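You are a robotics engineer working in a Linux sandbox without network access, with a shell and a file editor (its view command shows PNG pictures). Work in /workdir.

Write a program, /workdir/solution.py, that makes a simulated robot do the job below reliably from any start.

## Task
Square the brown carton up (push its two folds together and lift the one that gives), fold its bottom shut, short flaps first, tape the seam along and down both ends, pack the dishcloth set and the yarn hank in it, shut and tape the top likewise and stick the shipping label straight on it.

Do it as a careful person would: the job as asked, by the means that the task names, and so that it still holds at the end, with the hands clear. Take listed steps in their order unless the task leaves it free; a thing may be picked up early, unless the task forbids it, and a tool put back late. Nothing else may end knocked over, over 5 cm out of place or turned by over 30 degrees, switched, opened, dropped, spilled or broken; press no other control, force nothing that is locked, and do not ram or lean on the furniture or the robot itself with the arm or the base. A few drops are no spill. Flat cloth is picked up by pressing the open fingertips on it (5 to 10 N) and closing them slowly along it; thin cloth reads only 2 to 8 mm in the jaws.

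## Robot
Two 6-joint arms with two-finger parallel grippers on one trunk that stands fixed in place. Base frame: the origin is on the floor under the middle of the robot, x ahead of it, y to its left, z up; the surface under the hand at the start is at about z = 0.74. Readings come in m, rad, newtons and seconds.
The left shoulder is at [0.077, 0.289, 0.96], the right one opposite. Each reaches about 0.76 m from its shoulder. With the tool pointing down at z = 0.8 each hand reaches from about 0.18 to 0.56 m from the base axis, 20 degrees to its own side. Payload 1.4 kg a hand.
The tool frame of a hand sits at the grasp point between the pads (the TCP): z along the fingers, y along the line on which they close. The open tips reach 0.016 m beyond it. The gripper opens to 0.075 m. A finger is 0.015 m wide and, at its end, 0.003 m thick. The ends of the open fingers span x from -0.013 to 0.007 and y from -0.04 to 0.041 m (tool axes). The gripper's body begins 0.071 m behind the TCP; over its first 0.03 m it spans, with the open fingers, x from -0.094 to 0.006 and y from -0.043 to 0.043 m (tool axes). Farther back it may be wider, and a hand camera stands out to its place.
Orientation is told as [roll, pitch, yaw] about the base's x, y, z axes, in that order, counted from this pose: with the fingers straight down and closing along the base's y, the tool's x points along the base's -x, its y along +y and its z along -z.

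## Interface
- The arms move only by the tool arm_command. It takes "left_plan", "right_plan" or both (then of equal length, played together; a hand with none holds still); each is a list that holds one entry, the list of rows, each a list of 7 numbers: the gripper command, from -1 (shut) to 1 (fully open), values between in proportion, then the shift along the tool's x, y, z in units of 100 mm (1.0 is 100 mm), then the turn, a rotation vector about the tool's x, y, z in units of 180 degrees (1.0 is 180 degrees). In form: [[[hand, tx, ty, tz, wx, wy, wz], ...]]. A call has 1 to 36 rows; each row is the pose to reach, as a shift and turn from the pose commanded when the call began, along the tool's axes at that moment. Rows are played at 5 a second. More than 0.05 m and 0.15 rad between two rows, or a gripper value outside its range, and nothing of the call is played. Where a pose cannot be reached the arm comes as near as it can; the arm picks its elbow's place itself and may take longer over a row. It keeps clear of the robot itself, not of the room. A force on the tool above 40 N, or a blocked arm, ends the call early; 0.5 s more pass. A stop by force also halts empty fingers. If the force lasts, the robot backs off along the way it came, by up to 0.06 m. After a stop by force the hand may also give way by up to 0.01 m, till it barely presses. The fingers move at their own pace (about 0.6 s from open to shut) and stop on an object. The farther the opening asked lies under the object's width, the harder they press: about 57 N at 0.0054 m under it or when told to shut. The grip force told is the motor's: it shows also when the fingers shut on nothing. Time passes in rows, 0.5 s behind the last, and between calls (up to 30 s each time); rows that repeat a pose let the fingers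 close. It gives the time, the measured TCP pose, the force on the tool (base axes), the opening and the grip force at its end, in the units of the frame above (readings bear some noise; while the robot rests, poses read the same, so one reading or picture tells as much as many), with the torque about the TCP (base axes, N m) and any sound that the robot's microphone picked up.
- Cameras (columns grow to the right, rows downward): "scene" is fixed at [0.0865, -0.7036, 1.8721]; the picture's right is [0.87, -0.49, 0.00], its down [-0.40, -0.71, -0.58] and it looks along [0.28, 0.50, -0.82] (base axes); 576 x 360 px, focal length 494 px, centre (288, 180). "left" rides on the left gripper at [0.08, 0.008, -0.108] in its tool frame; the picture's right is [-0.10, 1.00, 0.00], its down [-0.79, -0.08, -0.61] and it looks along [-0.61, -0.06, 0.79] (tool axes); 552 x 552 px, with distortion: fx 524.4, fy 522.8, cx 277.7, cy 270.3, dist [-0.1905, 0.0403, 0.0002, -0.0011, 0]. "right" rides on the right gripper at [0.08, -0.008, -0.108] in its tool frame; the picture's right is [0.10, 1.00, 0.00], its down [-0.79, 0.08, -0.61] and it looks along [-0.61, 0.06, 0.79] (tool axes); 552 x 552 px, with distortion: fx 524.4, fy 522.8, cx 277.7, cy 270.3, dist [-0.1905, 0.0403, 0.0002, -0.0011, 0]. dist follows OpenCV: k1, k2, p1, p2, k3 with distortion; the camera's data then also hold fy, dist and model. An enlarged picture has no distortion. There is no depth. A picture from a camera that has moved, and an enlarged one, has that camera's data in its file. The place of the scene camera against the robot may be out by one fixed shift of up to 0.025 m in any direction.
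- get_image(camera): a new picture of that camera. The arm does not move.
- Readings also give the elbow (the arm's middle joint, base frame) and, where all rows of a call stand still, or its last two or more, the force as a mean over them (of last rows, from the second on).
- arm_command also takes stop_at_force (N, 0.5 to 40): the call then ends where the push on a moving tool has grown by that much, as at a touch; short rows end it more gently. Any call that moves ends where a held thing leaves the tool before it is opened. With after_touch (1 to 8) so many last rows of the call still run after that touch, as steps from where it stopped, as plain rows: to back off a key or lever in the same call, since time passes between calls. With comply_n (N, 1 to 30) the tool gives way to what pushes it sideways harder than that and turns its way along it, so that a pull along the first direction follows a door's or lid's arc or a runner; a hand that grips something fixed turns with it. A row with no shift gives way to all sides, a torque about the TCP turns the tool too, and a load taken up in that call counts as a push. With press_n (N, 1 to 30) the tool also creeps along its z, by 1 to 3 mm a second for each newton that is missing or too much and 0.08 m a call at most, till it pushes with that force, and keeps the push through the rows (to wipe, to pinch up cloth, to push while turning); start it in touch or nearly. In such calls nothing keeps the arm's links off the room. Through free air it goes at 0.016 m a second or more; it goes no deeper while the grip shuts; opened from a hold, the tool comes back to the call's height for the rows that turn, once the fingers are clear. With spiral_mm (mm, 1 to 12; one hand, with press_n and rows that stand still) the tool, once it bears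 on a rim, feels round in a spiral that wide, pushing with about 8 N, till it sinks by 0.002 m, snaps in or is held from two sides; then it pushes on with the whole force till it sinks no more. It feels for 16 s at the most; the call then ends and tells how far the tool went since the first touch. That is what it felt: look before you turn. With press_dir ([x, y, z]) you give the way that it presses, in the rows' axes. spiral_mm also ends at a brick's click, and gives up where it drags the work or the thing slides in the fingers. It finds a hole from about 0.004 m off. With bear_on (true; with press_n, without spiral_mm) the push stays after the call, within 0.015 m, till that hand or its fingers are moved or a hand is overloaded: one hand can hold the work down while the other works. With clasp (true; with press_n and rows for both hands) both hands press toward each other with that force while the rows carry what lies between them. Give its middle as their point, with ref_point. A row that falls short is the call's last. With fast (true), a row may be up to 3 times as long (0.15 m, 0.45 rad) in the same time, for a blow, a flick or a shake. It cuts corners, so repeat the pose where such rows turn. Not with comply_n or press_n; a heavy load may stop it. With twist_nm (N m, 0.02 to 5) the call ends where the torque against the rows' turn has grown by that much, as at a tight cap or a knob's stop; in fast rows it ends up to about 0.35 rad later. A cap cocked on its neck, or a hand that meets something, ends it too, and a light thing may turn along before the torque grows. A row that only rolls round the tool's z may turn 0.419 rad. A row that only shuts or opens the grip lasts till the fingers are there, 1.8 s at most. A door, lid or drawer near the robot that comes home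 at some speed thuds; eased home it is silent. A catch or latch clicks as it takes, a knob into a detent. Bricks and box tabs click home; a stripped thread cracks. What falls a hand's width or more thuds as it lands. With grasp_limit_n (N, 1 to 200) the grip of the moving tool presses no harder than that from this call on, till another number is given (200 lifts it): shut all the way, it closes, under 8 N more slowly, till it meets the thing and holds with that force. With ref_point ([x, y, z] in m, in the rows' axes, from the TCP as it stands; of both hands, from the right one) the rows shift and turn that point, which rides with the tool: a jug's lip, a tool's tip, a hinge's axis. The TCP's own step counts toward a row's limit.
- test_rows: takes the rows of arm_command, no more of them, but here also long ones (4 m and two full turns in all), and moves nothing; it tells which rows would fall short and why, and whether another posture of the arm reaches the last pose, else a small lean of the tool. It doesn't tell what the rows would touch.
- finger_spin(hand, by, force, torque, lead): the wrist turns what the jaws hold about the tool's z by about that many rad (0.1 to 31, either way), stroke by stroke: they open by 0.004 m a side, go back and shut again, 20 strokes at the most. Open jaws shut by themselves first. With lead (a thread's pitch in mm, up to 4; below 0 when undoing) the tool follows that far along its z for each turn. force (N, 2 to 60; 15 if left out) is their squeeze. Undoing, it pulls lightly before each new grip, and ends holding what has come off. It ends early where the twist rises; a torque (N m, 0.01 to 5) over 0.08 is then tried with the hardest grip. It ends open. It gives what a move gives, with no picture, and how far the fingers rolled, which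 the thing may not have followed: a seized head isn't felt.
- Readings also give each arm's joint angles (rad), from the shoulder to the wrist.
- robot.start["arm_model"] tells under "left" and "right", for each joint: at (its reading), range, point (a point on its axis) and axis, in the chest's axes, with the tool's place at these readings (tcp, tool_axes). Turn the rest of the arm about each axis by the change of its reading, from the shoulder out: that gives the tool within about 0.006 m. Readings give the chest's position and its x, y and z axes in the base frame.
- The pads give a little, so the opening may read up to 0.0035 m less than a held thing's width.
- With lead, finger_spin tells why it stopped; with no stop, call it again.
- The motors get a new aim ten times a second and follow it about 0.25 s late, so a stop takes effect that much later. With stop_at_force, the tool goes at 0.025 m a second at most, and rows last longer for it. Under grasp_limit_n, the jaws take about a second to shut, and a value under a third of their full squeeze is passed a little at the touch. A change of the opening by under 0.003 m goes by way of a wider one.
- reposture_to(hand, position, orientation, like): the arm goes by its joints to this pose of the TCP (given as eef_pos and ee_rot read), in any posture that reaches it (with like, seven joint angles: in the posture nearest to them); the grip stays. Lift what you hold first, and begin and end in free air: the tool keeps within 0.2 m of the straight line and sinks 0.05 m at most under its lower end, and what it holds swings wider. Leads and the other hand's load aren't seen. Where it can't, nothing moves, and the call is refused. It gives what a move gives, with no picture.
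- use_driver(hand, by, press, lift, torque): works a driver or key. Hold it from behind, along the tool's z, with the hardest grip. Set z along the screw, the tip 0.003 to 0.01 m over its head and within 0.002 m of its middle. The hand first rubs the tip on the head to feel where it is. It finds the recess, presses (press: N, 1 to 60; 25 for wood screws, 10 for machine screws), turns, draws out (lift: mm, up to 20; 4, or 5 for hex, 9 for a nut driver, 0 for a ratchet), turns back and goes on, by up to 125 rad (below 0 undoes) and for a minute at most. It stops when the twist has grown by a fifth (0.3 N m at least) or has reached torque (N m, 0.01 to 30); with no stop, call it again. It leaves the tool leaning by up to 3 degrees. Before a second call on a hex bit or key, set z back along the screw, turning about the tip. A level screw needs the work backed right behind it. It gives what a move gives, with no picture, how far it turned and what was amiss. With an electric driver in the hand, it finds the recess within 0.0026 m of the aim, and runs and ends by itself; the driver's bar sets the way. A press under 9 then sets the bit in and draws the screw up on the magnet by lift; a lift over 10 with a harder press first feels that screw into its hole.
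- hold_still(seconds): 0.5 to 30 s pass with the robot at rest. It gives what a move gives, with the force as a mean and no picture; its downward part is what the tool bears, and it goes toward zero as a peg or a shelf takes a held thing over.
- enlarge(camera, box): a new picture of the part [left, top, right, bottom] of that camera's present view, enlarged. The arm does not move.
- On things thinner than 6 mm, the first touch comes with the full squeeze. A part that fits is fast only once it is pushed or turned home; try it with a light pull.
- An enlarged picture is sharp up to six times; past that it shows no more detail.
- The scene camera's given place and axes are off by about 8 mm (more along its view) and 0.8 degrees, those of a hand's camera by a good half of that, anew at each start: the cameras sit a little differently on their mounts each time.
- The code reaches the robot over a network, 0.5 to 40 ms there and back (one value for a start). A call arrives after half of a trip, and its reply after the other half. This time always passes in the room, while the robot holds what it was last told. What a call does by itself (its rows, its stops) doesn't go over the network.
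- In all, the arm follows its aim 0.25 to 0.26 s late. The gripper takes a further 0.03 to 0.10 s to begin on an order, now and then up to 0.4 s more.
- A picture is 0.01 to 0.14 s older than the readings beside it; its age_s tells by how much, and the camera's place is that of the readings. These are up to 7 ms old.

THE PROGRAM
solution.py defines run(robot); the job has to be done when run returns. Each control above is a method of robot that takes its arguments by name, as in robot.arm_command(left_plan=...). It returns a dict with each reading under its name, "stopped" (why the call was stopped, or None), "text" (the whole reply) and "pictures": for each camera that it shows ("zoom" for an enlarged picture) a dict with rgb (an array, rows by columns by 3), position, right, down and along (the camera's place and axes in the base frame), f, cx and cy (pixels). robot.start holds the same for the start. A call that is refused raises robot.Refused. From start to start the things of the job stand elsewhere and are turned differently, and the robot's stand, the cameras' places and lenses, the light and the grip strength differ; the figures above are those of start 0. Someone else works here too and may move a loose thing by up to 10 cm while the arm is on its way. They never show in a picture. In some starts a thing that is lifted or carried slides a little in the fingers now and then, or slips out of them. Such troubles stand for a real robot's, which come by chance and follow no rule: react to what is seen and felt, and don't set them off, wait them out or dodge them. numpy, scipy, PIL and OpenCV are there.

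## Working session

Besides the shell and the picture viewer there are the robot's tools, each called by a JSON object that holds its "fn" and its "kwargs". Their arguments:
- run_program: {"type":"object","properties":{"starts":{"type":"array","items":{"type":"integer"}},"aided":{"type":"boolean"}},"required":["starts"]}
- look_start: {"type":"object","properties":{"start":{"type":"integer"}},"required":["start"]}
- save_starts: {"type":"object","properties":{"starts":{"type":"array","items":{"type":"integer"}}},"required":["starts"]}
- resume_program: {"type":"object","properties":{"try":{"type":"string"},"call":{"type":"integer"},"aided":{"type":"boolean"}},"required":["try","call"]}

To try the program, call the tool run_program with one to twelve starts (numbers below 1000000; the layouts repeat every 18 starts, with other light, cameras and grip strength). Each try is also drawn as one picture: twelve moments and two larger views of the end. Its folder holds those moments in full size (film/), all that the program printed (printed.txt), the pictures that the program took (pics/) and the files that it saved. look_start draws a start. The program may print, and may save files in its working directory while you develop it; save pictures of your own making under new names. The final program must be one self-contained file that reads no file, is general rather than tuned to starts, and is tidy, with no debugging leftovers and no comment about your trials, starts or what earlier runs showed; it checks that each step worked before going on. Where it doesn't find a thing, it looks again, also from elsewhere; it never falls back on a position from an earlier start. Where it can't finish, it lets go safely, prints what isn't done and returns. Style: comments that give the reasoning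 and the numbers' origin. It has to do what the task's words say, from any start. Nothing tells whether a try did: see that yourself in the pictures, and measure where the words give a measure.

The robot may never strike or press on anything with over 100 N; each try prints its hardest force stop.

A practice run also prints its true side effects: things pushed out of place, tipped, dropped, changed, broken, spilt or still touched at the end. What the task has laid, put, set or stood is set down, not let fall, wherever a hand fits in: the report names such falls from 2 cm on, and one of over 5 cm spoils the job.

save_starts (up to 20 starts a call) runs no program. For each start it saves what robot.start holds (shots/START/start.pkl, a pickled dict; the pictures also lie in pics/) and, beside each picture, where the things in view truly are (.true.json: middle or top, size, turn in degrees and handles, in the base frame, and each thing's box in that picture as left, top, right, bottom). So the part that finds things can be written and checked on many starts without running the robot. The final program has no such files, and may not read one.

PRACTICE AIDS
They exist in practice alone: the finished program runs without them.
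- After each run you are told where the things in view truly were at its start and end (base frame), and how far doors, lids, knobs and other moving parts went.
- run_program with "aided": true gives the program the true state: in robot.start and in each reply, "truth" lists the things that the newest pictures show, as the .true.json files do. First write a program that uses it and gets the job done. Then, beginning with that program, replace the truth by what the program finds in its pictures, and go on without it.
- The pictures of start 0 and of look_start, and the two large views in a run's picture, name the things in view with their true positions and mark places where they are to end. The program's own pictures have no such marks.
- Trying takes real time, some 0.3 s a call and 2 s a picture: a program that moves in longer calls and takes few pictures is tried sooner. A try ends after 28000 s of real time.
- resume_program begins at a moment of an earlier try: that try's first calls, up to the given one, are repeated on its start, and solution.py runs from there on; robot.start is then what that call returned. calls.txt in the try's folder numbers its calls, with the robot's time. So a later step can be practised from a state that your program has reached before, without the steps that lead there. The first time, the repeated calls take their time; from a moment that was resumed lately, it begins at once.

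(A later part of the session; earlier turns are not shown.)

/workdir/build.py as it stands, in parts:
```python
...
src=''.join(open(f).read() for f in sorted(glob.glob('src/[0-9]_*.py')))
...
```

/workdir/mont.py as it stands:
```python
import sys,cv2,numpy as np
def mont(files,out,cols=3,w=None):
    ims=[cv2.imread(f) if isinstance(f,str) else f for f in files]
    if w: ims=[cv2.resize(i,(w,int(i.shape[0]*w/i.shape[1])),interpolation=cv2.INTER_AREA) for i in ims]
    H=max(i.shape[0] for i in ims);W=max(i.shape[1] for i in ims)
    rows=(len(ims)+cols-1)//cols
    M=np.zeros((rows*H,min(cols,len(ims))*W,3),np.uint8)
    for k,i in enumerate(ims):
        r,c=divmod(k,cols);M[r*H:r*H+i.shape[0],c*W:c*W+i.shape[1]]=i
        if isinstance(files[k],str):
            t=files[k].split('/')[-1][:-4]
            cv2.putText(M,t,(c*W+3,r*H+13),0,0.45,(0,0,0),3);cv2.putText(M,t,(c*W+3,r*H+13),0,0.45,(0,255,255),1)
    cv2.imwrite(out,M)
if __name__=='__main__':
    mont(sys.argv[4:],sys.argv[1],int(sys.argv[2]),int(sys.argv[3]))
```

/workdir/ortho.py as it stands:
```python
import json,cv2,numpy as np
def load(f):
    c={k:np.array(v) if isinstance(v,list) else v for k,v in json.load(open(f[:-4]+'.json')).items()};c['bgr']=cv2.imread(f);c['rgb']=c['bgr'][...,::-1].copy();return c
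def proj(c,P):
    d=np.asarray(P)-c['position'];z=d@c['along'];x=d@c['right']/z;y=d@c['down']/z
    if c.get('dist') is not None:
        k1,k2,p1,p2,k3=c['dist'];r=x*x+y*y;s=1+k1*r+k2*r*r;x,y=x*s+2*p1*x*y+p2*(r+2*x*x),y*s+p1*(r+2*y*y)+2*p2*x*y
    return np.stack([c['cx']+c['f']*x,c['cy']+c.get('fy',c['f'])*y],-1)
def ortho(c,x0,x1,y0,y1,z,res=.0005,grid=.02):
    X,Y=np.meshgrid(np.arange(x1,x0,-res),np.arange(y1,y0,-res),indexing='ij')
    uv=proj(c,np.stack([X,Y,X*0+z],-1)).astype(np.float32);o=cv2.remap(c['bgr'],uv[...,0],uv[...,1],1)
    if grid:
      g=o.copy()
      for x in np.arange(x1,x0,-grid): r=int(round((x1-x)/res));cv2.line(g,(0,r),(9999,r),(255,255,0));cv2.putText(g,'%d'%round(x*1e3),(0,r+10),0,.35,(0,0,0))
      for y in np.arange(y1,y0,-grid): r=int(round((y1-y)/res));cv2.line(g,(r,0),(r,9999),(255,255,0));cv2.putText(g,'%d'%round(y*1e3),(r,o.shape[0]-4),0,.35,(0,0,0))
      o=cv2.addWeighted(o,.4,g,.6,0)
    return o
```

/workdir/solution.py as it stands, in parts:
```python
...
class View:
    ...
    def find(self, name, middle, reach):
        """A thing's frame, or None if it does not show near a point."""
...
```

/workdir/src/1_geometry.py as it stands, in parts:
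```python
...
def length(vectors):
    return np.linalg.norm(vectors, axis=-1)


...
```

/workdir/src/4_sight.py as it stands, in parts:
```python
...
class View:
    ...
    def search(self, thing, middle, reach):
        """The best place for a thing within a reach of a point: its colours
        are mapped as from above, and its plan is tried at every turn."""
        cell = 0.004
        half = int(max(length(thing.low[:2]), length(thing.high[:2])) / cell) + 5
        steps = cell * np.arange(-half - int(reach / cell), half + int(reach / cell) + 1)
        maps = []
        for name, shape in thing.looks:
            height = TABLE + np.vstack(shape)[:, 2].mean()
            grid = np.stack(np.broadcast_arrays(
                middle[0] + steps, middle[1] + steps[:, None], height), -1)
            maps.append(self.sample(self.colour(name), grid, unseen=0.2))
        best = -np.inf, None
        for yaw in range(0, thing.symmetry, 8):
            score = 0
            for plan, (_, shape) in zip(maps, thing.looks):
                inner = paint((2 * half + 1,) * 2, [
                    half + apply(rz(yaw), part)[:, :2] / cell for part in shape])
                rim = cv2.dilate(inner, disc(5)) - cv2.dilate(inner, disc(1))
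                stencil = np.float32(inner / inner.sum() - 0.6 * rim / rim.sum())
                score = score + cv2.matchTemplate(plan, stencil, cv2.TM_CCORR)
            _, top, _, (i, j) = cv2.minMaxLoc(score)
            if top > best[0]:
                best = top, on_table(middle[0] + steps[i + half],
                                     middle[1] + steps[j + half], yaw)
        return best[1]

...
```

```bash
cd /workdir && cat src/5_*.py src/6_*.py
```

```text
# ------------------------------------------------------ what is on the table

class Bench:
    """Finds the things, and keeps the arms' list of obstacles up to date."""

    def __init__(self, robot, arms):
        self.robot, self.arms = robot, arms
        # What each camera's given place is out by (a hand's: in tool axes).
        self.offset = {camera: np.zeros(3) for camera in ("scene", *SIDE)}
        self.scene = View(robot.start["pictures"]["scene"], 0, None)
        self.tint = dict.fromkeys(self.offset, self.scene.tint)
        self.place = {}
        self.bare = self.near_edge = None
        self._wall_in(-0.6, 0.56)

    def _wall_in(self, right, left):
        """Beyond the table that has been seen there may be a wall."""
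        self.arms.room["walls"] = [Block(at(), (-1, left, 0), (2, 2, 2)),
                                   Block(at(), (-1, -2, 0), (2, right, 2))]

    def note(self, name, frame):
        self.place[name] = frame
        self.arms.room[name] = [Block(frame, *box) for box in THINGS[name].blocks]

    # ---- pictures

    def _view(self, camera, picture):
        offset = self.offset[camera]
        if camera in SIDE:
            offset = self.arms.pose(camera)[:3, :3] @ offset
        view = View(picture, offset, self.tint[camera])
        self.tint[camera] = view.tint
        return view

    def look(self, camera):
        picture = self.robot.get_image(camera=camera)["pictures"][camera]
        return self._view(camera, picture)

    def zoom(self, point, span, past=SIDE):
        """The scene camera's picture of a span round a point, with the arms
        that it looks past marked as hiding what is behind them."""
        rows, columns = self.scene.size
        full = np.array([columns, rows]) / 2
        half = full * min(span * self.scene.scale(point) / rows, 1)
        middle = np.clip(self.scene.pixels(point), half, 2 * full - half)
        box = np.r_[middle - half, middle + half].astype(int).tolist()
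        picture = self.robot.enlarge(camera="scene", box=box)["pictures"]["zoom"]
        view = self._view("scene", picture)
        for hand in past:
            view.hide(self.arms.bulk(hand))
        return view

    def hidden(self, balls, points):
        """The share of some points that balls hide from the scene camera."""
        rays = points - self.scene.origin
        rays /= length(rays)[:, None]
        centres = balls[:, :3] - self.scene.origin
        beside = length(centres)[:, None] ** 2 - (centres @ rays.T) ** 2
        return (beside < (balls[:, 3:] + 0.015) ** 2).any(0).mean()

    def stand_back(self, points, hands=SIDE):
        """Draw in those arms that hide any of these points."""
        arms = self.arms
        for hand in hands:
            now = arms.joints(hand)

            def cost(joints):
                tight = arms.gaps(hand, joints).min() < AIR / 2
                return (self.hidden(arms.bulk(hand, joints), points) + tight
                        + 0.005 * length(joints - now))

            drawn_in = [np.array([swing, *bent, np.pi / 2, now[5]])
                        for swing in np.arange(-1.2, 0.7, 0.3)
                        for bent in ((0.0, 1.5, 1.3), (-0.45, 1.8, 1.4))]
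            best = min([now] + drawn_in, key=cost)
            if best is not now:
                arms.travel(hand, tool_of(hand, best))

    def peer(self, hand, point):
        """A hand's picture of a point, as nearly from above as it can get."""
        def pose(lean, spin, distance):
            tool = tool_at(*point, heading=bearing(hand, point), lean=lean,
                           spin=spin)
            # The camera is at (0.08, 0, -0.108) and looks along (-0.61, 0, 0.79).
            return tool @ at(0.61 * distance - 0.08, 0, 0.108 - 0.79 * distance)
        options = product((0, 15, 30, 45), (0, 45, -45), (0.3, 0.35, 0.4))
        best = self.arms.choose(hand, options, pose, WIDE,
                                cost=lambda lean, spin, far: abs(spin) / 400 - far)
        self.arms.travel(hand, pose(*best), WIDE)
        return self.look(hand)

    # ---- finding

    def locate(self, name, hands=SIDE):
        """Find a thing anywhere on the table: with the scene camera if it
        shows there, else with the camera of the hand on its side."""
        side = SIDE[THINGS[name].hand]
        middle = np.array([0.45, 0.0 if name == FLAT else 0.3 * side, TABLE])
        self.stand_back(middle + corners(np.r_[-0.3:0.3:7j], np.r_[-0.3:0.3:7j], (0,)),
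                        hands)
        frame = self.zoom(middle, 0.8).find(name, middle, 0.4)
        if frame is not None and name != FLAT:
            frame = self.zoom(frame[:3, 3], 0.35).find(name, frame[:3, 3], 0.1)
        spots = list(middle + corners((-0.1, 0.1), side * np.r_[0, 0.15, -0.2], (0,)))
        while frame is None and spots:
            spot = spots.pop(0)
            frame = self.peer(THINGS[name].hand, spot).find(name, spot, 0.2)
        if frame is None:
            raise Setback(f"the {name} was not found")
        self.note(name, frame)

    @property
    def carton(self):
        return self.place[FLAT]

    def note_carton(self, frame, shape):
        points = np.vstack(shape)
        self.place[FLAT] = frame
        self.arms.room[FLAT] = [Block(frame, points.min(0), points.max(0))]

    def carton_view(self, hands=SIDE):
        """The scene camera's picture of the carton, past arms drawn in."""
        block = self.arms.room[FLAT][0]
        points = apply(block.frame, corners(*np.linspace(block.low, block.high, 4).T))
        self.stand_back(points, hands)
        return self.zoom(points.mean(0), 0.5)

    def fit_carton(self, view, shape_of, angles=()):
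        """How well a shape can be laid on the carton's picture, with the frame
        and the shape's angles that do it."""
        board, fits = view.colour("board"), []
        # The later guesses are for a carton that has been moved.
        for x, y in ((0, 0), (0.07, 0), (-0.07, 0), (0, 0.07), (0, -0.07)):
            frame, bent = view.fit(self.carton @ at(x, y), shape_of, board, angles)
            fits.append((view.overlap(frame, shape_of(*bent), board), frame, bent))
            if fits[-1][0] > 0.85:
                break
        best = max(fits, key=lambda fit: fit[0]); dbg('carton', xy(best[1]), best[2], 'iou %.3f' % best[0], true()); snap('carton', view, (best[1], shape_of(*best[2])))  # dev
        return max(fits, key=lambda fit: fit[0])

    def see_carton(self, shape_of, angles=(), hands=SIDE):
        """Measure where the carton is; returns its shape's angles."""
        overlap, frame, bent = self.fit_carton(self.carton_view(hands), shape_of, angles)
        if overlap < 0.75:
            raise Setback("the carton does not look as it should")
        self.note_carton(frame, shape_of(*bent))
        return bent

    def survey(self):
        self.locate(FLAT)
        self._align_cameras()
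        self.stand_back(corners(np.r_[0.15:0.75:7j], np.r_[-0.5:0.6:12j], (TABLE,)))
        self.scene = self.look("scene")
        for name in THINGS:
            self.locate(name)
        self._map_table()

    def _align_cameras(self):
        """The cameras' given places are out by up to a few centimetres. Each
        hand shows its shut fingertips against the flat carton, and the cameras
        are shifted till they see them where the arm reads them."""
        arms, misses = self.arms, []
        middle = apply(self.place[FLAT], (0, -BROAD / 2, 0.045))
        ray = self.scene.ray(self.scene.pixels(middle))
        board = self.zoom(middle, 0.25, past=()).colour("board") > 0.5
        for hand in SIDE:
            def pose(turn, lean, spin):
                return tips_at(*middle, heading=bearing(hand, middle) + turn,
                               lean=lean, spin=spin)

            def bluntness(*option):
                """Near 0 if, to the camera, the whole arm is a spike."""
                joints = joints_of(hand, pose(*option))[0]
                spokes = np.cross(middle - arms.bulk(hand, joints, 0)[:, :3], ray)
                spokes = spokes[length(spokes) > 0.005]
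                spokes /= length(spokes)[:, None]
                return 1 - (spokes @ spokes.T).min()

            parked = arms.aim[hand]
            options = product((-45, 0, 45), (5, 20, 35), (-90, -45, 0, 45, 90))
            arms.travel(hand, pose(*arms.choose(hand, options, pose, 0, cost=bluntness)), 0)
            arms.move({hand: arms.aim[hand]}, dwell=0.4)
            tool = arms.pose(hand)
            misses += self._miss(self.zoom(middle, 0.25, past=()), tool, board, 0.07)
            for miss in self._miss(self.look(hand), tool, True, 0.016):
                self.offset[hand] = miss @ tool[:3, :3]
            arms.travel(hand, parked)
        if not misses:
            raise Setback("the scene camera did not see the fingertips")
        self.offset["scene"] += np.mean(misses, 0)
        dbg('misses', misses, self.offset)  # dev

    @staticmethod
    def _miss(view, tool, backdrop, reach):
        """How far the ray to the fingertips' picture passes them by (a list
        that is empty if they do not show)."""
        apex = apply(tool, (0.001, 0, TIP[2]))
        expected = view.pixels(apex)
        edges = expected - view.pixels(apply(tool, [(0.003, 0, 0), (-0.013, 0, 0)]))
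        forward = (edges / length(edges)[:, None]).sum(0)
        covered = np.uint8(backdrop & (view.colour("board") < 0.5))
        covered = cv2.morphologyEx(covered, cv2.MORPH_OPEN, disc(1))
        count, labels, stats, _ = cv2.connectedComponentsWithStats(covered)
        if count < 2:
            return []
        pixels = np.argwhere(labels == 1 + stats[1:, -1].argmax())[:, ::-1]
        reach *= view.scale(apex)
        pixels = pixels[length(pixels - expected) < reach]
        if len(pixels) < 30:
            return []
        ahead = pixels @ forward / length(forward)
        seen = pixels[ahead > ahead.max() - 0.0015 * view.scale(apex)].mean(0)
        cv2.circle(view.rgb, tuple(map(int, seen)), 3, (255, 0, 0)); cv2.circle(view.rgb, tuple(map(int, expected)), 3, (0, 255, 0)); snap('tip', view)  # dev
        if length(seen - expected) > 0.9 * reach:
            return []
        ray, to_apex = view.ray(seen), apex - view.origin
        return [to_apex - (to_apex @ ray) * ray]

    def _map_table(self):
        """Find the bare table, its edges, and the leaflet that leans back
        from behind the carton."""
        view, table = self.scene, self.scene.colour("table")
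        for name, frame in self.place.items():
            boxes = [corners(*zip(np.subtract(low, 0.012), np.add(high, 0.012)))
                     for low, high in THINGS[name].blocks]
            table = np.maximum(table, view.outline(frame, boxes))
        xs, ys = np.arange(0.1, 1.0, 0.01), np.arange(-0.9, 0.9, 0.01)
        grid = corners(xs, ys, (TABLE,)).reshape(len(xs), len(ys), 3)
        bare = np.uint8(view.sample(table, grid) > 0.5)
        for way in (cv2.MORPH_CLOSE, cv2.MORPH_OPEN):
            bare = cv2.morphologyEx(bare, way, disc(2))
        self.bare = grid[bare > 0]
        self.near_edge = np.percentile(xs[bare.argmax(0)][bare.any(0)], 30)
        self._wall_in(min(self.bare[:, 1].min(), self.place[GUN][1, 3] - 0.35),
                      max(self.bare[:, 1].max(), 0.56))
        x, y, _ = apply(self.place[FLAT], (0, -BROAD / 2, 0))
        behind = abs(ys - y) < 0.13
        foot = xs[((bare == 0) & (xs > x)[:, None]).argmax(0)][behind]
        slope = np.clip(np.median(foot[10:] - foot[:-10]) / 0.1, -0.4, 0.4)
        x = np.median(foot - slope * (ys[behind] - y))
        leaflet = on_table(x, y, -np.degrees(np.arctan(slope))) @ ry(20)
        self.arms.room["leaflet"] = [Block(leaflet, (0, -0.26, 0), (0.2, 0.26, 0.31))]
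        dbg('edge', self.near_edge, 'leaflet', xy(leaflet), 'walls', self.bare[:, 1].min(), self.bare[:, 1].max())  # dev


# ----------------------------------------------------- taking and setting down

@dataclass
class Grasp:
    """The ways to take a thing."""
    holds: list  # (cost, the tool's pose in the thing's frame)
    hover: float  # from this much higher the fingers clear it and can see it
    opening: float
    width: tuple  # what the jaws may read when they have it


def item_hold(flip=0, tilt=0, roll=0, height=0.03):
    return rz(flip) @ at(z=height) @ rx(roll) @ ry(tilt) @ DOWN


def raised(pose, height):
    return at(z=height) @ pose


class Handling:
    """Picks things up and puts them down."""

    def __init__(self, arms, bench):
        self.arms, self.bench = arms, bench

    def _best_hold(self, name, grasp):
        def poses(cost, hold):
            pose = self.bench.place[name] @ hold
            return [pose, raised(pose, grasp.hover)]
        return self.arms.choose(THINGS[name].hand, grasp.holds, poses, grasp.opening,
                                (name, "table"), lambda cost, hold: cost)[1]

    def within_reach(self, name, grasp):
        pose = self.bench.place[name] @ self._best_hold(name, grasp)
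        return joints_of(THINGS[name].hand, [pose, raised(pose, grasp.hover)])[1].min() > 0.04

    def line_up(self, name, grasp):
        """Hover over a thing till the hand's camera sees it where the hand
        expects it, since it may have been moved meanwhile. Returns the hold."""
        arms, bench, thing = self.arms, self.bench, THINGS[name]
        for _ in range(6):
            frame, hold = bench.place[name], self._best_hold(name, grasp)
            arms.travel(thing.hand, raised(frame @ hold, grasp.hover), grasp.opening)
            seen = bench.look(thing.hand).find(name, frame[:3, 3], 0.12)
            if seen is None:
                bench.locate(name, [thing.hand])
                continue
            turn = wrap(yaw_of(seen) - yaw_of(frame), thing.symmetry)
            bench.note(name, on_table(*seen[:2, 3], yaw_of(frame) + turn))
            if apart(seen, frame) < 0.02 and abs(turn) < 8:
                return hold
        raise Setback(f"the hand did not get over the {name}")

    def take(self, name, grasp):
        """Shut the fingers on a thing; returns the hold."""
        arms, hand = self.arms, THINGS[name].hand
        for _ in range(3):
            hold = self.line_up(name, grasp)
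            pose = self.bench.place[name] @ hold
            arms.move({hand: [raised(pose, grasp.hover), pose]}, speed=0.07, dwell=0.2)
            if apart(arms.pose(hand), pose) < 0.012:
                arms.move(jaws={hand: 0}, dwell=0.8)
                dbg('take', name, arms.opening(hand), (arms.pose(hand) - pose)[:3, 3], xy(self.bench.place[name]), true(name))  # dev
                if grasp.width[0] < arms.opening(hand) < grasp.width[1]:
                    del arms.room[name]
                    return hold
                arms.move(jaws={hand: grasp.opening}, dwell=0.4)
            arms.move({hand: raised(pose, grasp.hover)})
        raise Setback(f"the fingers did not get hold of the {name}")

    def take_item(self, name, grasp):
        hold = self.take(name, grasp)
        balls = [(x, 0, 0.026, 0.032) for x in (-0.075, -0.035, 0.035, 0.075)]
        self.arms.load[LEFT] = Load(place_balls(inverse(hold), balls), 1.0)
        self.arms.move({LEFT: raised(self.arms.aim[LEFT], grasp.hover)})
        return hold

    def release(self, hand, opening):
        self.arms.load[hand] = Load()
        self.arms.move(push={hand: 0.0}, jaws={hand: opening}, dwell=0.6)

    def shift_item(self, name, needed):
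        """Set an item down on the nearest bare place that is out of some
        blocks and where an upright hand can take it again."""
        arms, bench = self.arms, self.bench
        hold = self.take_item(name, ANY_GRASP)
        old, bare = bench.place[name], cKDTree(bench.bare)
        plan = corners(np.r_[-0.1:0.1:5j], (-0.035, 0.035), (0,))
        blocks = needed + [b for other in (*THINGS, "leaflet", "walls")
                           for b in arms.room.get(other, ())]

        def crowding(frame):
            points = apply(frame, plan)
            air = min(block.distance(points).min() for block in blocks)
            off_table = max(bare.query(points)[0].max() - 0.008, 0)
            return 40 * (max(0.03 - air, 0) + off_table) + apart(frame, old)

        def poses(frame):
            return [raised(frame @ h, z) for h in (hold, item_hold(flip))
                    for z in (0, ANY_GRASP.hover)]

        flip = 0 if hold[0, 0] < 0 else 180
        frames = [on_table(x, y, yaw + flip) for x, y, yaw in product(
            np.arange(0.22, 0.56, 0.03), np.arange(0.1, 0.65, 0.03), range(-90, 91, 30))]
        frames = [f for f in frames if joints_of(LEFT, poses(f))[1].min() > 0.1]
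        options = [(f,) for f in sorted(frames or [old], key=crowding)[:60]]
        frame, = arms.choose(LEFT, options, poses, WIDE, ("table",), crowding)
        dbg('shift', name, xy(old), xy(frame), crowding(frame))  # dev
        arms.travel(LEFT, raised(frame @ hold, ANY_GRASP.hover))
        arms.move({LEFT: frame @ hold}, push={LEFT: (0, 0, -2)}, speed=0.06)
        self.release(LEFT, WIDE)
        arms.move({LEFT: raised(frame @ hold, ANY_GRASP.hover)})
        bench.note(name, frame)


# The items are 0.052 and 0.055 m wide; the pads take up to 0.0035 m off that.
# A hand that is to go into the carton holds them upright and high.
UPRIGHT_GRASP = Grasp([(0, item_hold(flip, height=0.034)) for flip in (0, 180)],
                      0.06, WIDE, (0.03, 0.062))
ANY_GRASP = Grasp([(abs(tilt) / 100 + abs(roll) / 50, item_hold(flip, tilt, roll))
                   for flip, tilt, roll in product(
                       (0, 180), (0, -15, -30), (0, -12, 12, -24, 24, -36, 36))],
                  0.065, WIDE, (0.03, 0.066))
```

```bash
cd /workdir && cat src/7_*.py src/9_*.py; cat build.py dev.py pr.sh last.sh
```

```text
# ------------------------------------------------- shaping and moving the carton

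def along(frame, x=0.0, y=0.0, z=0.0):
    """A force given in a frame's axes."""
    return frame[:3, :3] @ (x, y, z)


def each(value_of):
    return {hand: value_of(hand) for hand in SIDE}


class Carton:
    """Squares the carton up, turns it, and folds its flaps."""

    def __init__(self, arms, bench):
        self.arms, self.bench = arms, bench

    # ---- while it is flat

    def slide(self, goal):
        """Slide the flat carton toward a frame under both hands' fingertips,
        whose pads hold better on it than it does on the table."""
        arms, middle = self.arms, at(y=-BROAD / 2)
        start = self.bench.carton @ middle
        turn = wrap(yaw_of(goal) - yaw_of(start))
        share = 1 / np.ceil(abs(turn) / 60 + 1e-6)  # more would cross the arms
        end = blend(start, goal @ middle, share)

        def poses(hand, lean):
            spot = apply(rz(-yaw_of(start) - share * turn / 2), (0, 0.1 * SIDE[hand], 0.009))
            places = [apply(blend(start, end, s), spot) for s in np.linspace(0, 1, 6)]
            heading = bearing(hand, places[3]) / 2
            return [tips_at(*p, heading=heading, lean=lean, roll=-20 * SIDE[hand])
                    for p in places]

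        paths = {}
        for hand in SIDE:
            lean, = arms.choose(hand, product(range(0, 41, 10)), partial(poses, hand),
                                0, (FLAT, "table", "arm"), lambda lean: lean / 200)
            paths[hand] = poses(hand, lean)
            arms.travel(hand, raised(paths[hand][0], 0.05), 0)
        press = each(lambda hand: (0, 0, -5))
        arms.move(each(lambda hand: paths[hand][0]), press, speed=0.06, dwell=0.2)
        arms.move(paths, press, speed=0.05, dwell=0.4)
        arms.move(push=each(lambda hand: 0.0))
        arms.move(each(lambda hand: raised(paths[hand][-1], 0.07)))
        self.bench.note(FLAT, end @ inverse(middle))

    @staticmethod
    def at_left_fold(frame, heading, roll, back=0.0, height=0.002):
        """The shut left fingers, laid so far over that only their very end
        meets the fold. It then bears on the lower layer, as it must: pushed
        on the upper one, the carton is only pressed flatter."""
        return frame @ tips_at(0, LONG / 2 + 0.002 + back, height, heading=heading, roll=-roll)

    @staticmethod
    def at_right_fold(frame, lean, angle, back=0.0, rise=0.0):
        """The shut right fingers, upright beside the fold that gives."""
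        _, y, z = apply(at(y=-LONG / 2) @ rx(-angle), (0, -BROAD, 0))
        return frame @ tips_at(0, y - 0.004 - back, max(z - 0.005, 0.002) + rise, lean=lean)

    @staticmethod
    def astride_right_fold(frame, lean, angle, back=0.0, rise=0.0):
        """The right fingers, 0.05 m open, one on either side of that fold."""
        _, y, z = apply(at(y=-LONG / 2) @ rx(-angle), (0, -BROAD, 0))
        return (frame @ tips_at(0, y - 0.005 - back, z - 0.018 + rise, lean=lean, roll=30)
                @ at(y=0.025))

    def _stop_left_fold(self, frame):
        """Bring the left fingers over the left fold; returns their poses."""
        def poses(*option):
            return [self.at_left_fold(frame, *option, back) for back in (0, 0.025)]
        option = self.arms.choose(LEFT, product((0, 15, -15), (50,)), poses, 0,
                                  (FLAT, "table", "arm"), lambda heading, _: abs(heading) / 100)
        left = partial(self.at_left_fold, frame, *option)
        self.arms.travel(LEFT, left(0.025, 0.06), 0)
        return left

    def push_folds_together(self):
        """Squeeze the flat carton between its folds and lift the right one."""
        arms, frame = self.arms, self.bench.carton
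        left = self._stop_left_fold(frame)
        lean, = arms.choose(
            RIGHT, product(range(0, 41, 5)),
            lambda lean: [self.at_right_fold(frame, lean, a, 0.02) for a in (0, 30, 75)],
            0, (FLAT, "table"), lambda lean: lean / 100)
        right = partial(self.at_right_fold, frame, lean)
        arms.travel(RIGHT, right(0, 0.02, 0.06), 0)
        arms.move({LEFT: left(0.025), RIGHT: right(0, 0.02)},
                  each(lambda hand: (0, 0, -1.5)), speed=0.05)
        dbg('table', arms.tips(LEFT, frame), arms.tips(RIGHT, frame))  # dev

        def squeeze(angle, force, speed=0.04, dwell=0.0):
            """Returns the angle that the span between the folds stands for."""
            diagonal = apply(rx(-angle), (0, BROAD, 0)) + (0, LONG, 0)
            _, y, z = force * diagonal / length(diagonal)
            arms.move({LEFT: left(), RIGHT: right(angle)},
                      {LEFT: along(frame, 0, -y, -1), RIGHT: along(frame, 0, y, z)},
                      speed=speed, dwell=dwell)
            span = arms.tips(LEFT, frame) - arms.tips(RIGHT, frame)
            dbg('sq', angle, force, 'span', length(span), arms.tips(LEFT, frame), arms.tips(RIGHT, frame), arms.reply['left_force'][1], arms.reply['right_force'][1], true().split('] ')[1][:24])  # dev
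            return length(span)

        arms.move({LEFT: left(), RIGHT: right(0)}, speed=0.025)
        self.bench.zoom(frame[:3, 3], .5)  # dev
        flat = squeeze(2, 6)
        squeeze(8, 14, 0.02)
        # Lifted first, the fold keeps the stored push from flinging it open.
        for force in (18, 21, 24, 27, 30):
            if squeeze(22, force, dwell=0.4) < flat - 0.014:
                break
        # The creases' torque stays about the same while the lever grows.
        for angle, force in ((30, 14), (40, 9), (55, 6), (75, 4)):
            squeeze(angle, force)
        squeeze(75, 3, dwell=3)
        arms.move({LEFT: left(), RIGHT: [right(a) for a in (60, 45, 30)]}, speed=0.06)
        arms.move({LEFT: [left(0.02, 0.005), left(0.03, 0.06)],
                   RIGHT: [right(30, 0.025), right(30, 0.03, 0.08)]}, speed=0.08)
        self.bench.note_carton(frame, tube(45))

    def fold_over(self, angle):
        """Board springs back by about a third, so the end walls are pushed as
        far past square as they go (135 degrees), and held till they have set."""
        arms, frame = self.arms, self.bench.carton
        left = self._stop_left_fold(frame)
        lean, = arms.choose(
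            RIGHT, product(range(0, 41, 5)),
            lambda lean: [self.astride_right_fold(frame, lean, a, rise=0.02)
                          for a in (angle, 90, 120, 145)],
            0.05, (FLAT, "table", "arm"), lambda lean: lean / 50)
        right = partial(self.astride_right_fold, frame, lean)
        arms.travel(RIGHT, right(angle, 0.015, 0.06), 0.05)
        arms.move({LEFT: [left(0.025), left()],
                   RIGHT: [right(angle, 0.015, 0.01), right(angle, 0.005)]}, speed=0.05)
        arms.move({RIGHT: [right(a) for a in np.linspace(angle, 92, 5)]},
                  {LEFT: along(frame, 0, -3, -1), RIGHT: along(frame, 0, 3, -1)}, speed=0.05)
        arms.move({RIGHT: [right(100), right(110)]}, {RIGHT: along(frame, 0, 3, -6)}, speed=0.05)
        self.bench.zoom(frame[:3, 3], .5); dbg('110', true())  # dev
        # From here the push goes down into the table, and the left hand is in
        # the wall's way.
        arms.move({LEFT: [left(0.03, 0.01), left(0.11, 0.06)]})
        arms.move({RIGHT: [right(a) for a in (120, 130, 140)]}, {RIGHT: (0, 0, -5)},
                  speed=0.05, dwell=7)
        dbg('140', true())  # dev
        arms.move({RIGHT: [right(a, 0, 0.005) for a in np.linspace(130, 86, 5)]}, speed=0.06)
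        arms.move({RIGHT: [right(86, 0.012, 0.02), right(86, 0.03, 0.06)]}, speed=0.08)
        self.bench.note_carton(frame, tube(88))

    # ---- once it is square

    def carry(self, goal, height, new_height=None, least_slant=50):
        """Clamp the carton between its end walls, at a height, and set it down
        at a frame. With a new height, which the clamped points are to end at,
        it also goes a quarter turn head over heels, away from the robot."""
        arms, start = self.arms, self.bench.carton
        tumble = 0 if new_height is None else 90
        lift = 0.02 if tumble else 0.008
        shares = np.linspace(0, 1, 10)

        def clamp(hand, slant, lean, camera, share, back=0.0, rise=0.0):
            angle = np.radians(share * tumble)
            # This keeps the edge that it rolls over at the table's level.
            z = height * np.cos(angle) + (new_height or 0) * np.sin(angle)
            middle = blend(start, goal, share) @ at(z=z + rise) @ ry(share * tumble)
            return middle @ from_end(hand, 0, END + back, 0, slant, lean, camera)

        def samples(hand, *option):
            return [clamp(hand, *option, *stage) for stage in (
                (0, 0.03), (0, 0, lift), (0.5, 0, lift), (1, 0, lift), (1, 0.035))]

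        hold = {}
        for hand in SIDE:
            # With its camera outside, a hand's wedge needs a slant of 55 degrees.
            options = [(slant, lean + tumble / 2, camera) for slant, lean, camera in product(
                range(least_slant, 66, 5), range(-30, 61, 5), (1, -1))
                if camera == 1 or slant >= 55]
            option = arms.choose(hand, options, partial(samples, hand), 0.06, (FLAT, "arm"),
                                 lambda slant, *_: abs(slant - 55) / 200)
            hold[hand] = partial(clamp, hand, *option)
            arms.travel(hand, hold[hand](0, 0.03, 0.01), 0.06)

        def stage(*stage):
            return each(lambda hand: hold[hand](*stage))

        def squeeze(shares):
            return each(lambda hand: [along(blend(start, goal, s), y=-7 * SIDE[hand])
                                      for s in shares])

        arms.move(stage(0, 0.012), speed=0.06)
        arms.move(stage(0), squeeze([0]), speed=0.025, dwell=0.2)
        span = length(arms.tips(LEFT) - arms.tips(RIGHT))
        dbg('clamp', span, arms.tips(LEFT, start), arms.tips(RIGHT, start))  # dev
        if abs(span - 2 * END) > 0.025:
            arms.move(stage(0, 0.035), speed=0.05)
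            raise Setback("the hands did not meet the carton's end walls")
        arms.move(each(lambda hand: [hold[hand](s, 0, lift) for s in shares]),
                  squeeze(shares), speed=0.06)
        arms.move(stage(1, 0, -0.003), squeeze([1]), speed=0.025)
        arms.move(each(lambda hand: [hold[hand](1, 0, -0.003), hold[hand](1, 0.035, 0.01)]),
                  speed=0.05)


# ------------------------------------------------------------------- the job

def lack(distance, wanted):
    return max(wanted - distance, 0)


class Job:
    def __init__(self, robot):
        self.arms = arms = Arms(robot)
        self.bench = bench = Bench(robot, arms)
        self.handling = Handling(arms, bench)
        self.carton = Carton(arms, bench)
        self.spot = self.flat_spot = None

    def steps(self):
        return [
            ("finding the things", self.bench.survey),
            ("making room", self.make_room),
            ("laying the flat carton ready", self.lay_ready),
            ("squaring the carton up", self.square_up),
            ("turning it bottom up", self.turn_bottom_up),
        ]

    def _air(self, points, names=(GUN, LABEL, "leaflet")):
        return min(block.distance(points).min()
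                   for name in names for block in self.arms.room[name])

    def _choose_spot(self):
        """Where the carton is to be shut and taped: as near as the table, the
        gun, the feeder and the leaflet allow to (0.42, -0.02), where both
        arms have the most to spare in their joints."""
        def cost(spot):
            point = spot[:3, 3]
            x, y, _ = point
            crowding = (lack(self._air(point, [GUN]), 0.16) + lack(self._air(point, [LABEL]), 0.2)
                        + lack(self._air(point, ["leaflet"]), 0.2)
                        + lack(x - self.bench.near_edge, 0.115))
            return 5 * crowding + np.hypot(x - 0.42, y + 0.02)
        spots = [on_table(x, y, np.degrees(np.arctan2(y, x))) for x, y in product(
            np.arange(0.36, 0.52, 0.01), np.arange(-0.12, 0.13, 0.01))]
        self.spot = min(spots, key=cost)

    def _choose_flat_spot(self):
        """Where the flat carton is to be opened: near the spot, with room for
        the right hand beside it."""
        outline = corners(np.r_[-TUBE:TUBE:7j], np.r_[FOLD:END:7j], (0,))

        def cost(frame):
            hand = self.carton.at_right_fold(frame, 10, 0, 0.02)
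            gap = self.arms.gaps(RIGHT, joints_of(RIGHT, hand)[0], 0,
                                 (FLAT, CLOTHS, YARN, "table", "arm")).min()
            crowding = (lack(self._air(apply(frame, outline)), 0.025) + lack(gap, 0.02)
                        + lack(frame[0, 3] - self.bench.near_edge, 0.1))
            return 8 * crowding + apart(frame, at(y=0.08) @ self.spot)
        self.flat_spot = min((on_table(x, y) for x, y in product(
            np.arange(0.34, 0.53, 0.015), np.arange(-0.05, 0.25, 0.015))), key=cost)

    def make_room(self):
        """Move the items out of the way of the carton and the left hand."""
        self._choose_spot()
        self._choose_flat_spot()
        dbg('spots', xy(self.spot), xy(self.flat_spot))  # dev
        needed = [Block(self.spot, (-0.14, -0.14, 0), (0.14, 0.14, 0.1)),
                  Block(self.flat_spot, (-TUBE, FOLD, 0), (TUBE, 0.18, 0.1)),
                  Block(self.flat_spot, (-0.02, 0, 0), (0.1, 0.27, 0.1))]
        plan = corners(np.r_[-0.095:0.095:7j], (-0.027, 0.027), (0,))
        for name in (CLOTHS, YARN):
            points = apply(self.bench.place[name], plan)
            if min(block.distance(points).min() for block in needed) < 0.01:
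                self.handling.shift_item(name, needed)

    def lay_ready(self):
        for _ in range(6):
            self.bench.locate(FLAT)
            frame = self.bench.carton
            if apart(frame, self.flat_spot) < 0.02 and abs(yaw_of(frame)) < 6:
                return
            self.carton.slide(self.flat_spot)
        raise Setback("the flat carton did not slide")

    def square_up(self):
        angle = 0
        for _ in range(5):
            if angle < 20:
                self.carton.push_folds_together()
            else:
                self.carton.fold_over(angle)
            angle, = self.bench.see_carton(tube, (45 if angle < 20 else 88,))
            if angle > 83:
                return
        raise Setback("the carton did not stay square")

    def turn_bottom_up(self):
        self.carton.carry(self.spot, HINGE, TUBE)
        self.bench.note_carton(self.spot, standing(BOTTOM_UP))
        self.bench.see_carton(partial(standing, BOTTOM_UP))
"""build.py final | build.py [last step] [checkpoint file]; lines ending in '# dev' are dropped from the final build"""
import sys,glob
src=''.join(open(f).read() for f in sorted(glob.glob('src/[0-9]_*.py')))
if sys.argv[1:]==['final']:
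    src=''.join(l for l in src.splitlines(True) if not l.rstrip().endswith('# dev')).rstrip()+'\n'
else:
    last=int(sys.argv[1]) if len(sys.argv)>1 else 99
    src+=f"DEV0={src.count(chr(10))+1};LAST={last};STATE={open(sys.argv[2]).read() if len(sys.argv)>2 else None!r}\n"+open('dev.py').read()
compile(src,'solution.py','exec');open('solution.py','w').write(src)


# ======================= dev harness (not part of the solution) ==============
import pickle, builtins, traceback, time, base64, zlib, io
np.set_printoptions(precision=3, suppress=True, linewidth=200)
_out = open('out.txt', 'w')
class Spy:
    def __init__(s, robot, n):
        s.r, s.n, s.start, s.Refused, s.truth, s.log, s.t = robot, n, robot.start, robot.Refused, {}, [], 0
        s.note('start', robot.start)
    def note(s, name, r):
        for t in r.get('truth') or []: s.truth[t['name'].replace('brown carton ', '')] = dict(t, n=s.n)
        s.t = r.get('t', s.t)
        s.log.append((s.n, name, where(), {k: v for k, v in r.items() if k not in ('pictures', 'arm_model')}))
        for k, v in r.items():
            if 'out of reach' in k or (k in ('stopped', 'heard') and v): dbg('!!', where(), k[:22], str(v)[:130])
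    def __getattr__(s, name):
        def call(**k):
            s.n += 1
            try: r = getattr(s.r, name)(**k)
            except s.Refused as e: dbg('REFUSED', name, where(), e); raise
            s.note(name, r); return r
        return call
def where():
    return '>'.join(f'{f.name}:{f.lineno}' for f in traceback.extract_stack() if f.filename == traceback.extract_stack()[-1].filename and f.lineno < DEV0 and f.name not in ('_play', 'move', '_command'))[-70:]
SPY = None
def dbg(*a): builtins.print(f'[{SPY.n if SPY else 0}]', *[round(x, 4) if isinstance(x, (float, np.floating)) else x for x in a], file=_out, flush=True)
def xy(f): return None if f is None else (round(float(f[0, 3]), 3), round(float(f[1, 3]), 3), round(float(yaw_of(f)), 1))
def true(name='carton'):
    T = SPY.truth
    if name == 'carton':
        c = T.get('brown carton', {}); now = lambda k: round(T[k]['now']) if T.get(k, {}).get('n') == SPY.n else '-'
        m = [T[k]['centre'] for k in ('left wall', 'right wall') if T.get(k, {}).get('n') == SPY.n]
        mid = None if len(m) < 2 else (*np.mean(m, 0).round(3).tolist(), round(float(np.degrees(np.arctan2(m[1][0] - m[0][0], m[0][1] - m[1][1]))), 1))
        return f"T mid {mid} fw {c.get('centre')} {c.get('yaw')} t{c.get('tilt')} wall {now('left wall')}/{now('right wall')} " + ' '.join(e[0] + str([now(f'{k} {e} flap') for k in ('left', 'right', 'front', 'back')]).replace("'", '') for e in ('bottom', 'top'))
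    t = T.get({'tape gun': 'red tape gun', 'label': 'shipping label'}.get(name, name))
    return t and ('T', t['handles'][0] if 'handles' in t else t['centre'], t['yaw'], t['tilt'], '' if t['n'] == SPY.n else 'old')
def snap(tag, view, *overlays):
    im = view.rgb[..., ::-1].copy()
    for frame, shape in overlays:
        for p in shape: cv2.polylines(im, [cv2.convexHull(np.int32(np.clip(view.pixels(apply(frame, p)), -9999, 9999)))], True, (0, 255, 255), 1)
    cv2.imwrite(f'dbg_{SPY.n:03d}_{tag}.jpg', im)
def _patch(cls, name):
    def deco(f):
        old = getattr(cls, name); setattr(cls, name, lambda s, *a, **k: f(old, s, *a, **k))
    return deco
@_patch(View, '__init__')
def _(old, s, p, *a):
    old(s, p, *a); s.rgb = p['rgb'].copy()
    if 'dist' in p:
        K = np.diag([p['f'], p['fy'], 1.]); K[:2, 2] = s.centre; s.rgb = cv2.undistort(s.rgb, K, np.array(p['dist'], float))
@_patch(View, 'find')
def _(old, s, name, *a):
    f = old(s, name, *a); dbg('find', name, 'hand' if s.size[0] > 400 else 'scene', xy(f), str(true(name))[:75])
    snap('find_' + name[:4], s, *([(f, l[1]) for l in THINGS[name].looks] if f is not None else [])); return f
_warned = set()
@_patch(Arms, '_command')
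def _(old, s, hand, pose, push):
    q, m = joints_of(hand, pose)
    if m < -.002 and (SPY.n, hand) not in _warned: _warned.add((SPY.n, hand)); dbg('WARN reach', where(), hand, q.round(2), m)
    return old(s, hand, pose, push)
@_patch(Arms, '_route')
def _(old, s, hand, goal, opening):
    t = time.process_time(); r = old(s, hand, goal, opening); g = s.gaps(hand, r, opening)
    names = [n for n, b in s.room.items() for _ in b] + ['arm']; ends = s.gaps(hand, np.array([s.joints(hand), goal]), opening).min(0)
    bad = np.minimum(ends, .02) - g.min(0)
    if bad.max() > .006 or g.min() < 0: i = g.min(0).argmin(); dbg('WARN route', where(), hand, names[i], g.min(), 'ends', ends[i], len(r), time.process_time() - t)
    return r
@_patch(Arms, 'choose')
def _(old, s, hand, options, poses_of, opening=None, touching=(), **k):
    t = time.process_time(); o = old(s, hand, options, poses_of, opening, touching, **k); q, m = joints_of(hand, poses_of(*o)); g = s.gaps(hand, q, opening, touching)
    names = [n for n, b in s.room.items() if n not in touching for _ in b] + ['arm']
    dbg('WARN' if min(m.min() / .3, g.min() / AIR) < .15 else '', 'choose', where().split('>')[-1], hand[0], np.array(o).round(3).tolist(), 'spare %.2f gap %.3f' % (m.min(), g.min()), names[g.reshape(-1, g.shape[-1]).min(0).argmin()], '%.1fs' % (time.process_time() - t)); return o
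class _P(pickle.Pickler):
    def persistent_id(s, o): return 'robot' if o is SPY else o.__name__ if isinstance(o, type) and globals().get(o.__name__) is o else None
class _U(pickle.Unpickler):
    def persistent_load(s, k): return SPY if k == 'robot' else globals()[k]
def run(robot):
    global SPY
    if STATE:
        n, first, blob = pickle.loads(zlib.decompress(base64.b64decode(STATE))); SPY = Spy(robot, n)
        job = _U(io.BytesIO(blob)).load(); job.arms.reply = robot.start
    else: SPY = Spy(robot, 0); first = 0; job = Job(SPY)
    try:
        for i, (what, step) in enumerate(job.steps()):
            if i < first or i > LAST: continue
            if i > first:
                SPY.hold_still(seconds=.5); f = io.BytesIO(); sc = job.bench.scene; keep = sc.__dict__; rp = job.arms.reply
                sc.__dict__ = {k: v for k, v in keep.items() if np.size(v) < 99}; job.arms.reply = None; _P(f).dump(job); sc.__dict__ = keep; job.arms.reply = rp
                open(f'ck{i}', 'wb').write(base64.b64encode(zlib.compress(pickle.dumps((SPY.n, i, f.getvalue())))))
            dbg('== STEP', i, what, 't', SPY.t, 'cpu %.0f' % time.process_time())
            step()
        dbg('== DONE t', SPY.t, true())
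    except Exception as e: dbg('== FAILED', repr(e), true(), '' if isinstance(e, Setback) else traceback.format_exc()[-900:])
    finally: pickle.dump(SPY.log, open('log.pkl', 'wb'))
#!/bin/bash
# pr.sh [grep regex] [width]: out.txt of all starts of the latest run (RUN=prefix to choose)
P=${RUN:-$(ls runs | sort -V | tail -1 | cut -d_ -f1)}
for d in $(ls -d runs/${P}* | sort -V); do echo "#### $d"; grep -E "${1:-.}" $d/out.txt | cut -c1-${2:-190}; done
#!/bin/bash
# montage of pictures of the latest run: last.sh cols width [pattern]
R=${RUN:-$(ls -d runs/* | sort -V | tail -1)}
python3 mont.py v/a.png ${1:-3} ${2:-0} $(ls $R/pics/*.png | grep -v '/000_' | grep -E "${3:-.}" | sort -V)
```

View /workdir/start0/pics/000_scene.png

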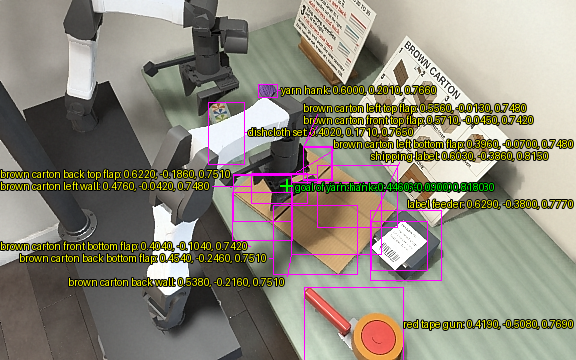

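```bash
cd /workdir && python3 - <<'E'
import re
p='src/4_sight.py';s=open(p).read()
s=s.replace("half = int(max(length(thing.low[:2]), length(thing.high[:2])) / cell) + 5","half = int(length(np.array(thing.blocks)[..., :2]).max() / cell) + 5")
open(p,'w').write(s)
E
grep -n "\.low\|\.high" src/[1-9]_*.py; cat dry.py; cat lib.py; ls exp runs | head -120
```

```text
src/1_geometry.py:237:        beyond = np.maximum(self.low - local, local - self.high)
src/5_bench.py:124:        points = apply(block.frame, corners(*np.linspace(block.low, block.high, 4).T))
"""dry run of an exploration build: ideal arms, frozen truth"""
import os,sys,pickle,json
src=open('/workdir/solution.py').read();os.makedirs('/tmp/dry',exist_ok=True);os.chdir('/tmp/dry')
G={};exec(src,G);globals().update({k:G[k] for k in 'np pose rm Rot DOWN SIDE tool'.split()})
class Fake:
    class Refused(Exception): pass
    def __init__(s):
        st=G['STATE'];s.T=dict(st['cmd']) if st else {h:tool((.33,.15*k,.97)) for h,k in SIDE.items()}
        s.start=s.r()
        if not st:
            n=sys.argv[1];s.start['pictures']=pickle.load(open(f'/workdir/shots/{n}/start.pkl','rb'))['pictures']
            d=json.load(open(f'/workdir/shots/{n}/pics/000_scene.true.json'));s.start['truth']=d if isinstance(d,list) else d.get('things',d)
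    def r(s):
        d={'stopped':None,'text':'','pictures':{k:None for k in('left','right','scene','zoom')}}
        for h,T in s.T.items(): d.update({h+'_eef_pos':T[:3,3],h+'_ee_rot':Rot.from_matrix(T[:3,:3]@DOWN).as_euler('xyz'),h+'_force':[0,0,0],h+'_moment':[0,0,0],h+'_gripper_width':0})
        return d
    def arm_command(s,**k):
        for h in SIDE:
            if h+'_plan' in k: w=np.array(k[h+'_plan'][0][-1]);s.T[h]=s.T[h]@pose(w[1:4]/10,rm(w[4:]*np.pi))
        return s.r()
    def __getattr__(s,n): return lambda **k:s.r()
G['run'](Fake())
L=open('out.txt').read().split('\n')
print('\n'.join(l for l in L if 'WARN' in l or 'unreach' in l) or 'dry ok')
"""dev: import the program's parts"""
import glob,json,pickle,os,sys
os.chdir('/workdir')
exec(''.join(open(f).read() for f in sorted(glob.glob('src/[0-9]_*.py'))))
from ortho import load
from mont import mont
np.set_printoptions(precision=3,suppress=True,linewidth=200)
def view(f,off=0,tint=None):
    p=load(f);v=View(p,np.zeros(3)+off,tint);v.bgr=p['bgr']
    if 'dist' in p:
        K=np.diag([p['f'],p['fy'],1.]);K[:2,2]=v.centre;v.bgr=cv2.undistort(v.bgr,K,p['dist'])
    return v
def draw(v,frame,shape,col=(0,255,255)):
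    for p in shape: cv2.polylines(v.bgr,[cv2.convexHull(np.int32(np.clip(v.pixels(apply(frame,p)),-9999,9999)))],True,col,1)
def xy(f): return None if f is None else (round(float(f[0,3]),3),round(float(f[1,3]),3),round(float(yaw_of(f)),1))
def truth0(n):
    T={}
    for k in('scene','left','right'):
        for t in json.load(open(f'shots/{n}/pics/000_{k}.true.json'))['things']:T[t['name']]=t
    return T
def true_frame(T,thing):
    k={'carton':'brown carton','tape gun':'red tape gun','label':'shipping label'}.get(thing.name,thing.name)
    if k not in T: return None
    t=T[k]
    if thing.name=='tape gun': return on_table(*t['handles'][0][:2],t['yaw'])
    return on_table(*t['centre'][:2],t['yaw']+(90 if thing.name in('carton','label') else 0))
exp:
e1.py
e10.py
e11.py
e12.py
e13.py
e14.py
e15.py
e16.py
e2.py
e3.py
e4.py
e5.py
e6.py
e7.py
e8.py
e9.py

runs:
002_start5
003_start4
004_start4
005_start5
006_start5
007_start10
008_start10
009_start10
010_start4
011_start4
012_start4
013_start4
014_start4
015_start4
016_start4
017_start4
018_start4
019_start4
020_start4
021_start4
022_start4
023_start4
024_start4
025_start4
026_start4
027_start4
028_start4
029_start4
030_start4
031_start4
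032_start4
033_start4
034_start4
035_start4
036_start4
037_start0
037_start10
037_start13
037_start14
037_start2
038_start13
039_start13
040_start0
040_start13
```

```bash
cd /workdir && cat >> build.py <<'E'
# static check: undefined globals and unknown attributes
import dis,builtins,types,ast,os,numpy,cv2
def walk(c):
    yield c
    for k in c.co_consts:
        if isinstance(k,types.CodeType): yield from walk(k)
top=compile(src,'solution.py','exec');ins=[(c,i) for c in walk(top) for i in dis.get_instructions(c)]
G={i.argval for c,i in ins if i.opname in('STORE_NAME','STORE_GLOBAL')}|set(dir(builtins))|{'__annotations__'}
from scipy.spatial.transform import Rotation
from scipy.spatial import cKDTree
A=G|{i.argval for c,i in ins if i.opname=='STORE_ATTR'}|{n.target.id for n in ast.walk(ast.parse(src)) if isinstance(n,ast.AnnAssign)}
for o in (numpy,numpy.ndarray,numpy.linalg,numpy.random,numpy.random.Generator,cv2,dict,list,set,str,Rotation,cKDTree): A|=set(dir(o))
A|=set('arm_command reposture_to get_image enlarge hold_still test_rows Refused x fun'.split())
N=src.count('\n',0,src.find('DEV0=')) if 'DEV0=' in src else 1e9
for c,i in ins:
    if c.co_firstlineno<N and i.positions.lineno and i.positions.lineno<N and (i.opname in('LOAD_GLOBAL','LOAD_NAME') and i.argval not in G or i.opname in('LOAD_ATTR','LOAD_METHOD') and i.argval not in A): print('UNKNOWN',i.argval,c.co_name,i.positions.lineno)
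E
python3 build.py 2
```

```text
(no output)
```

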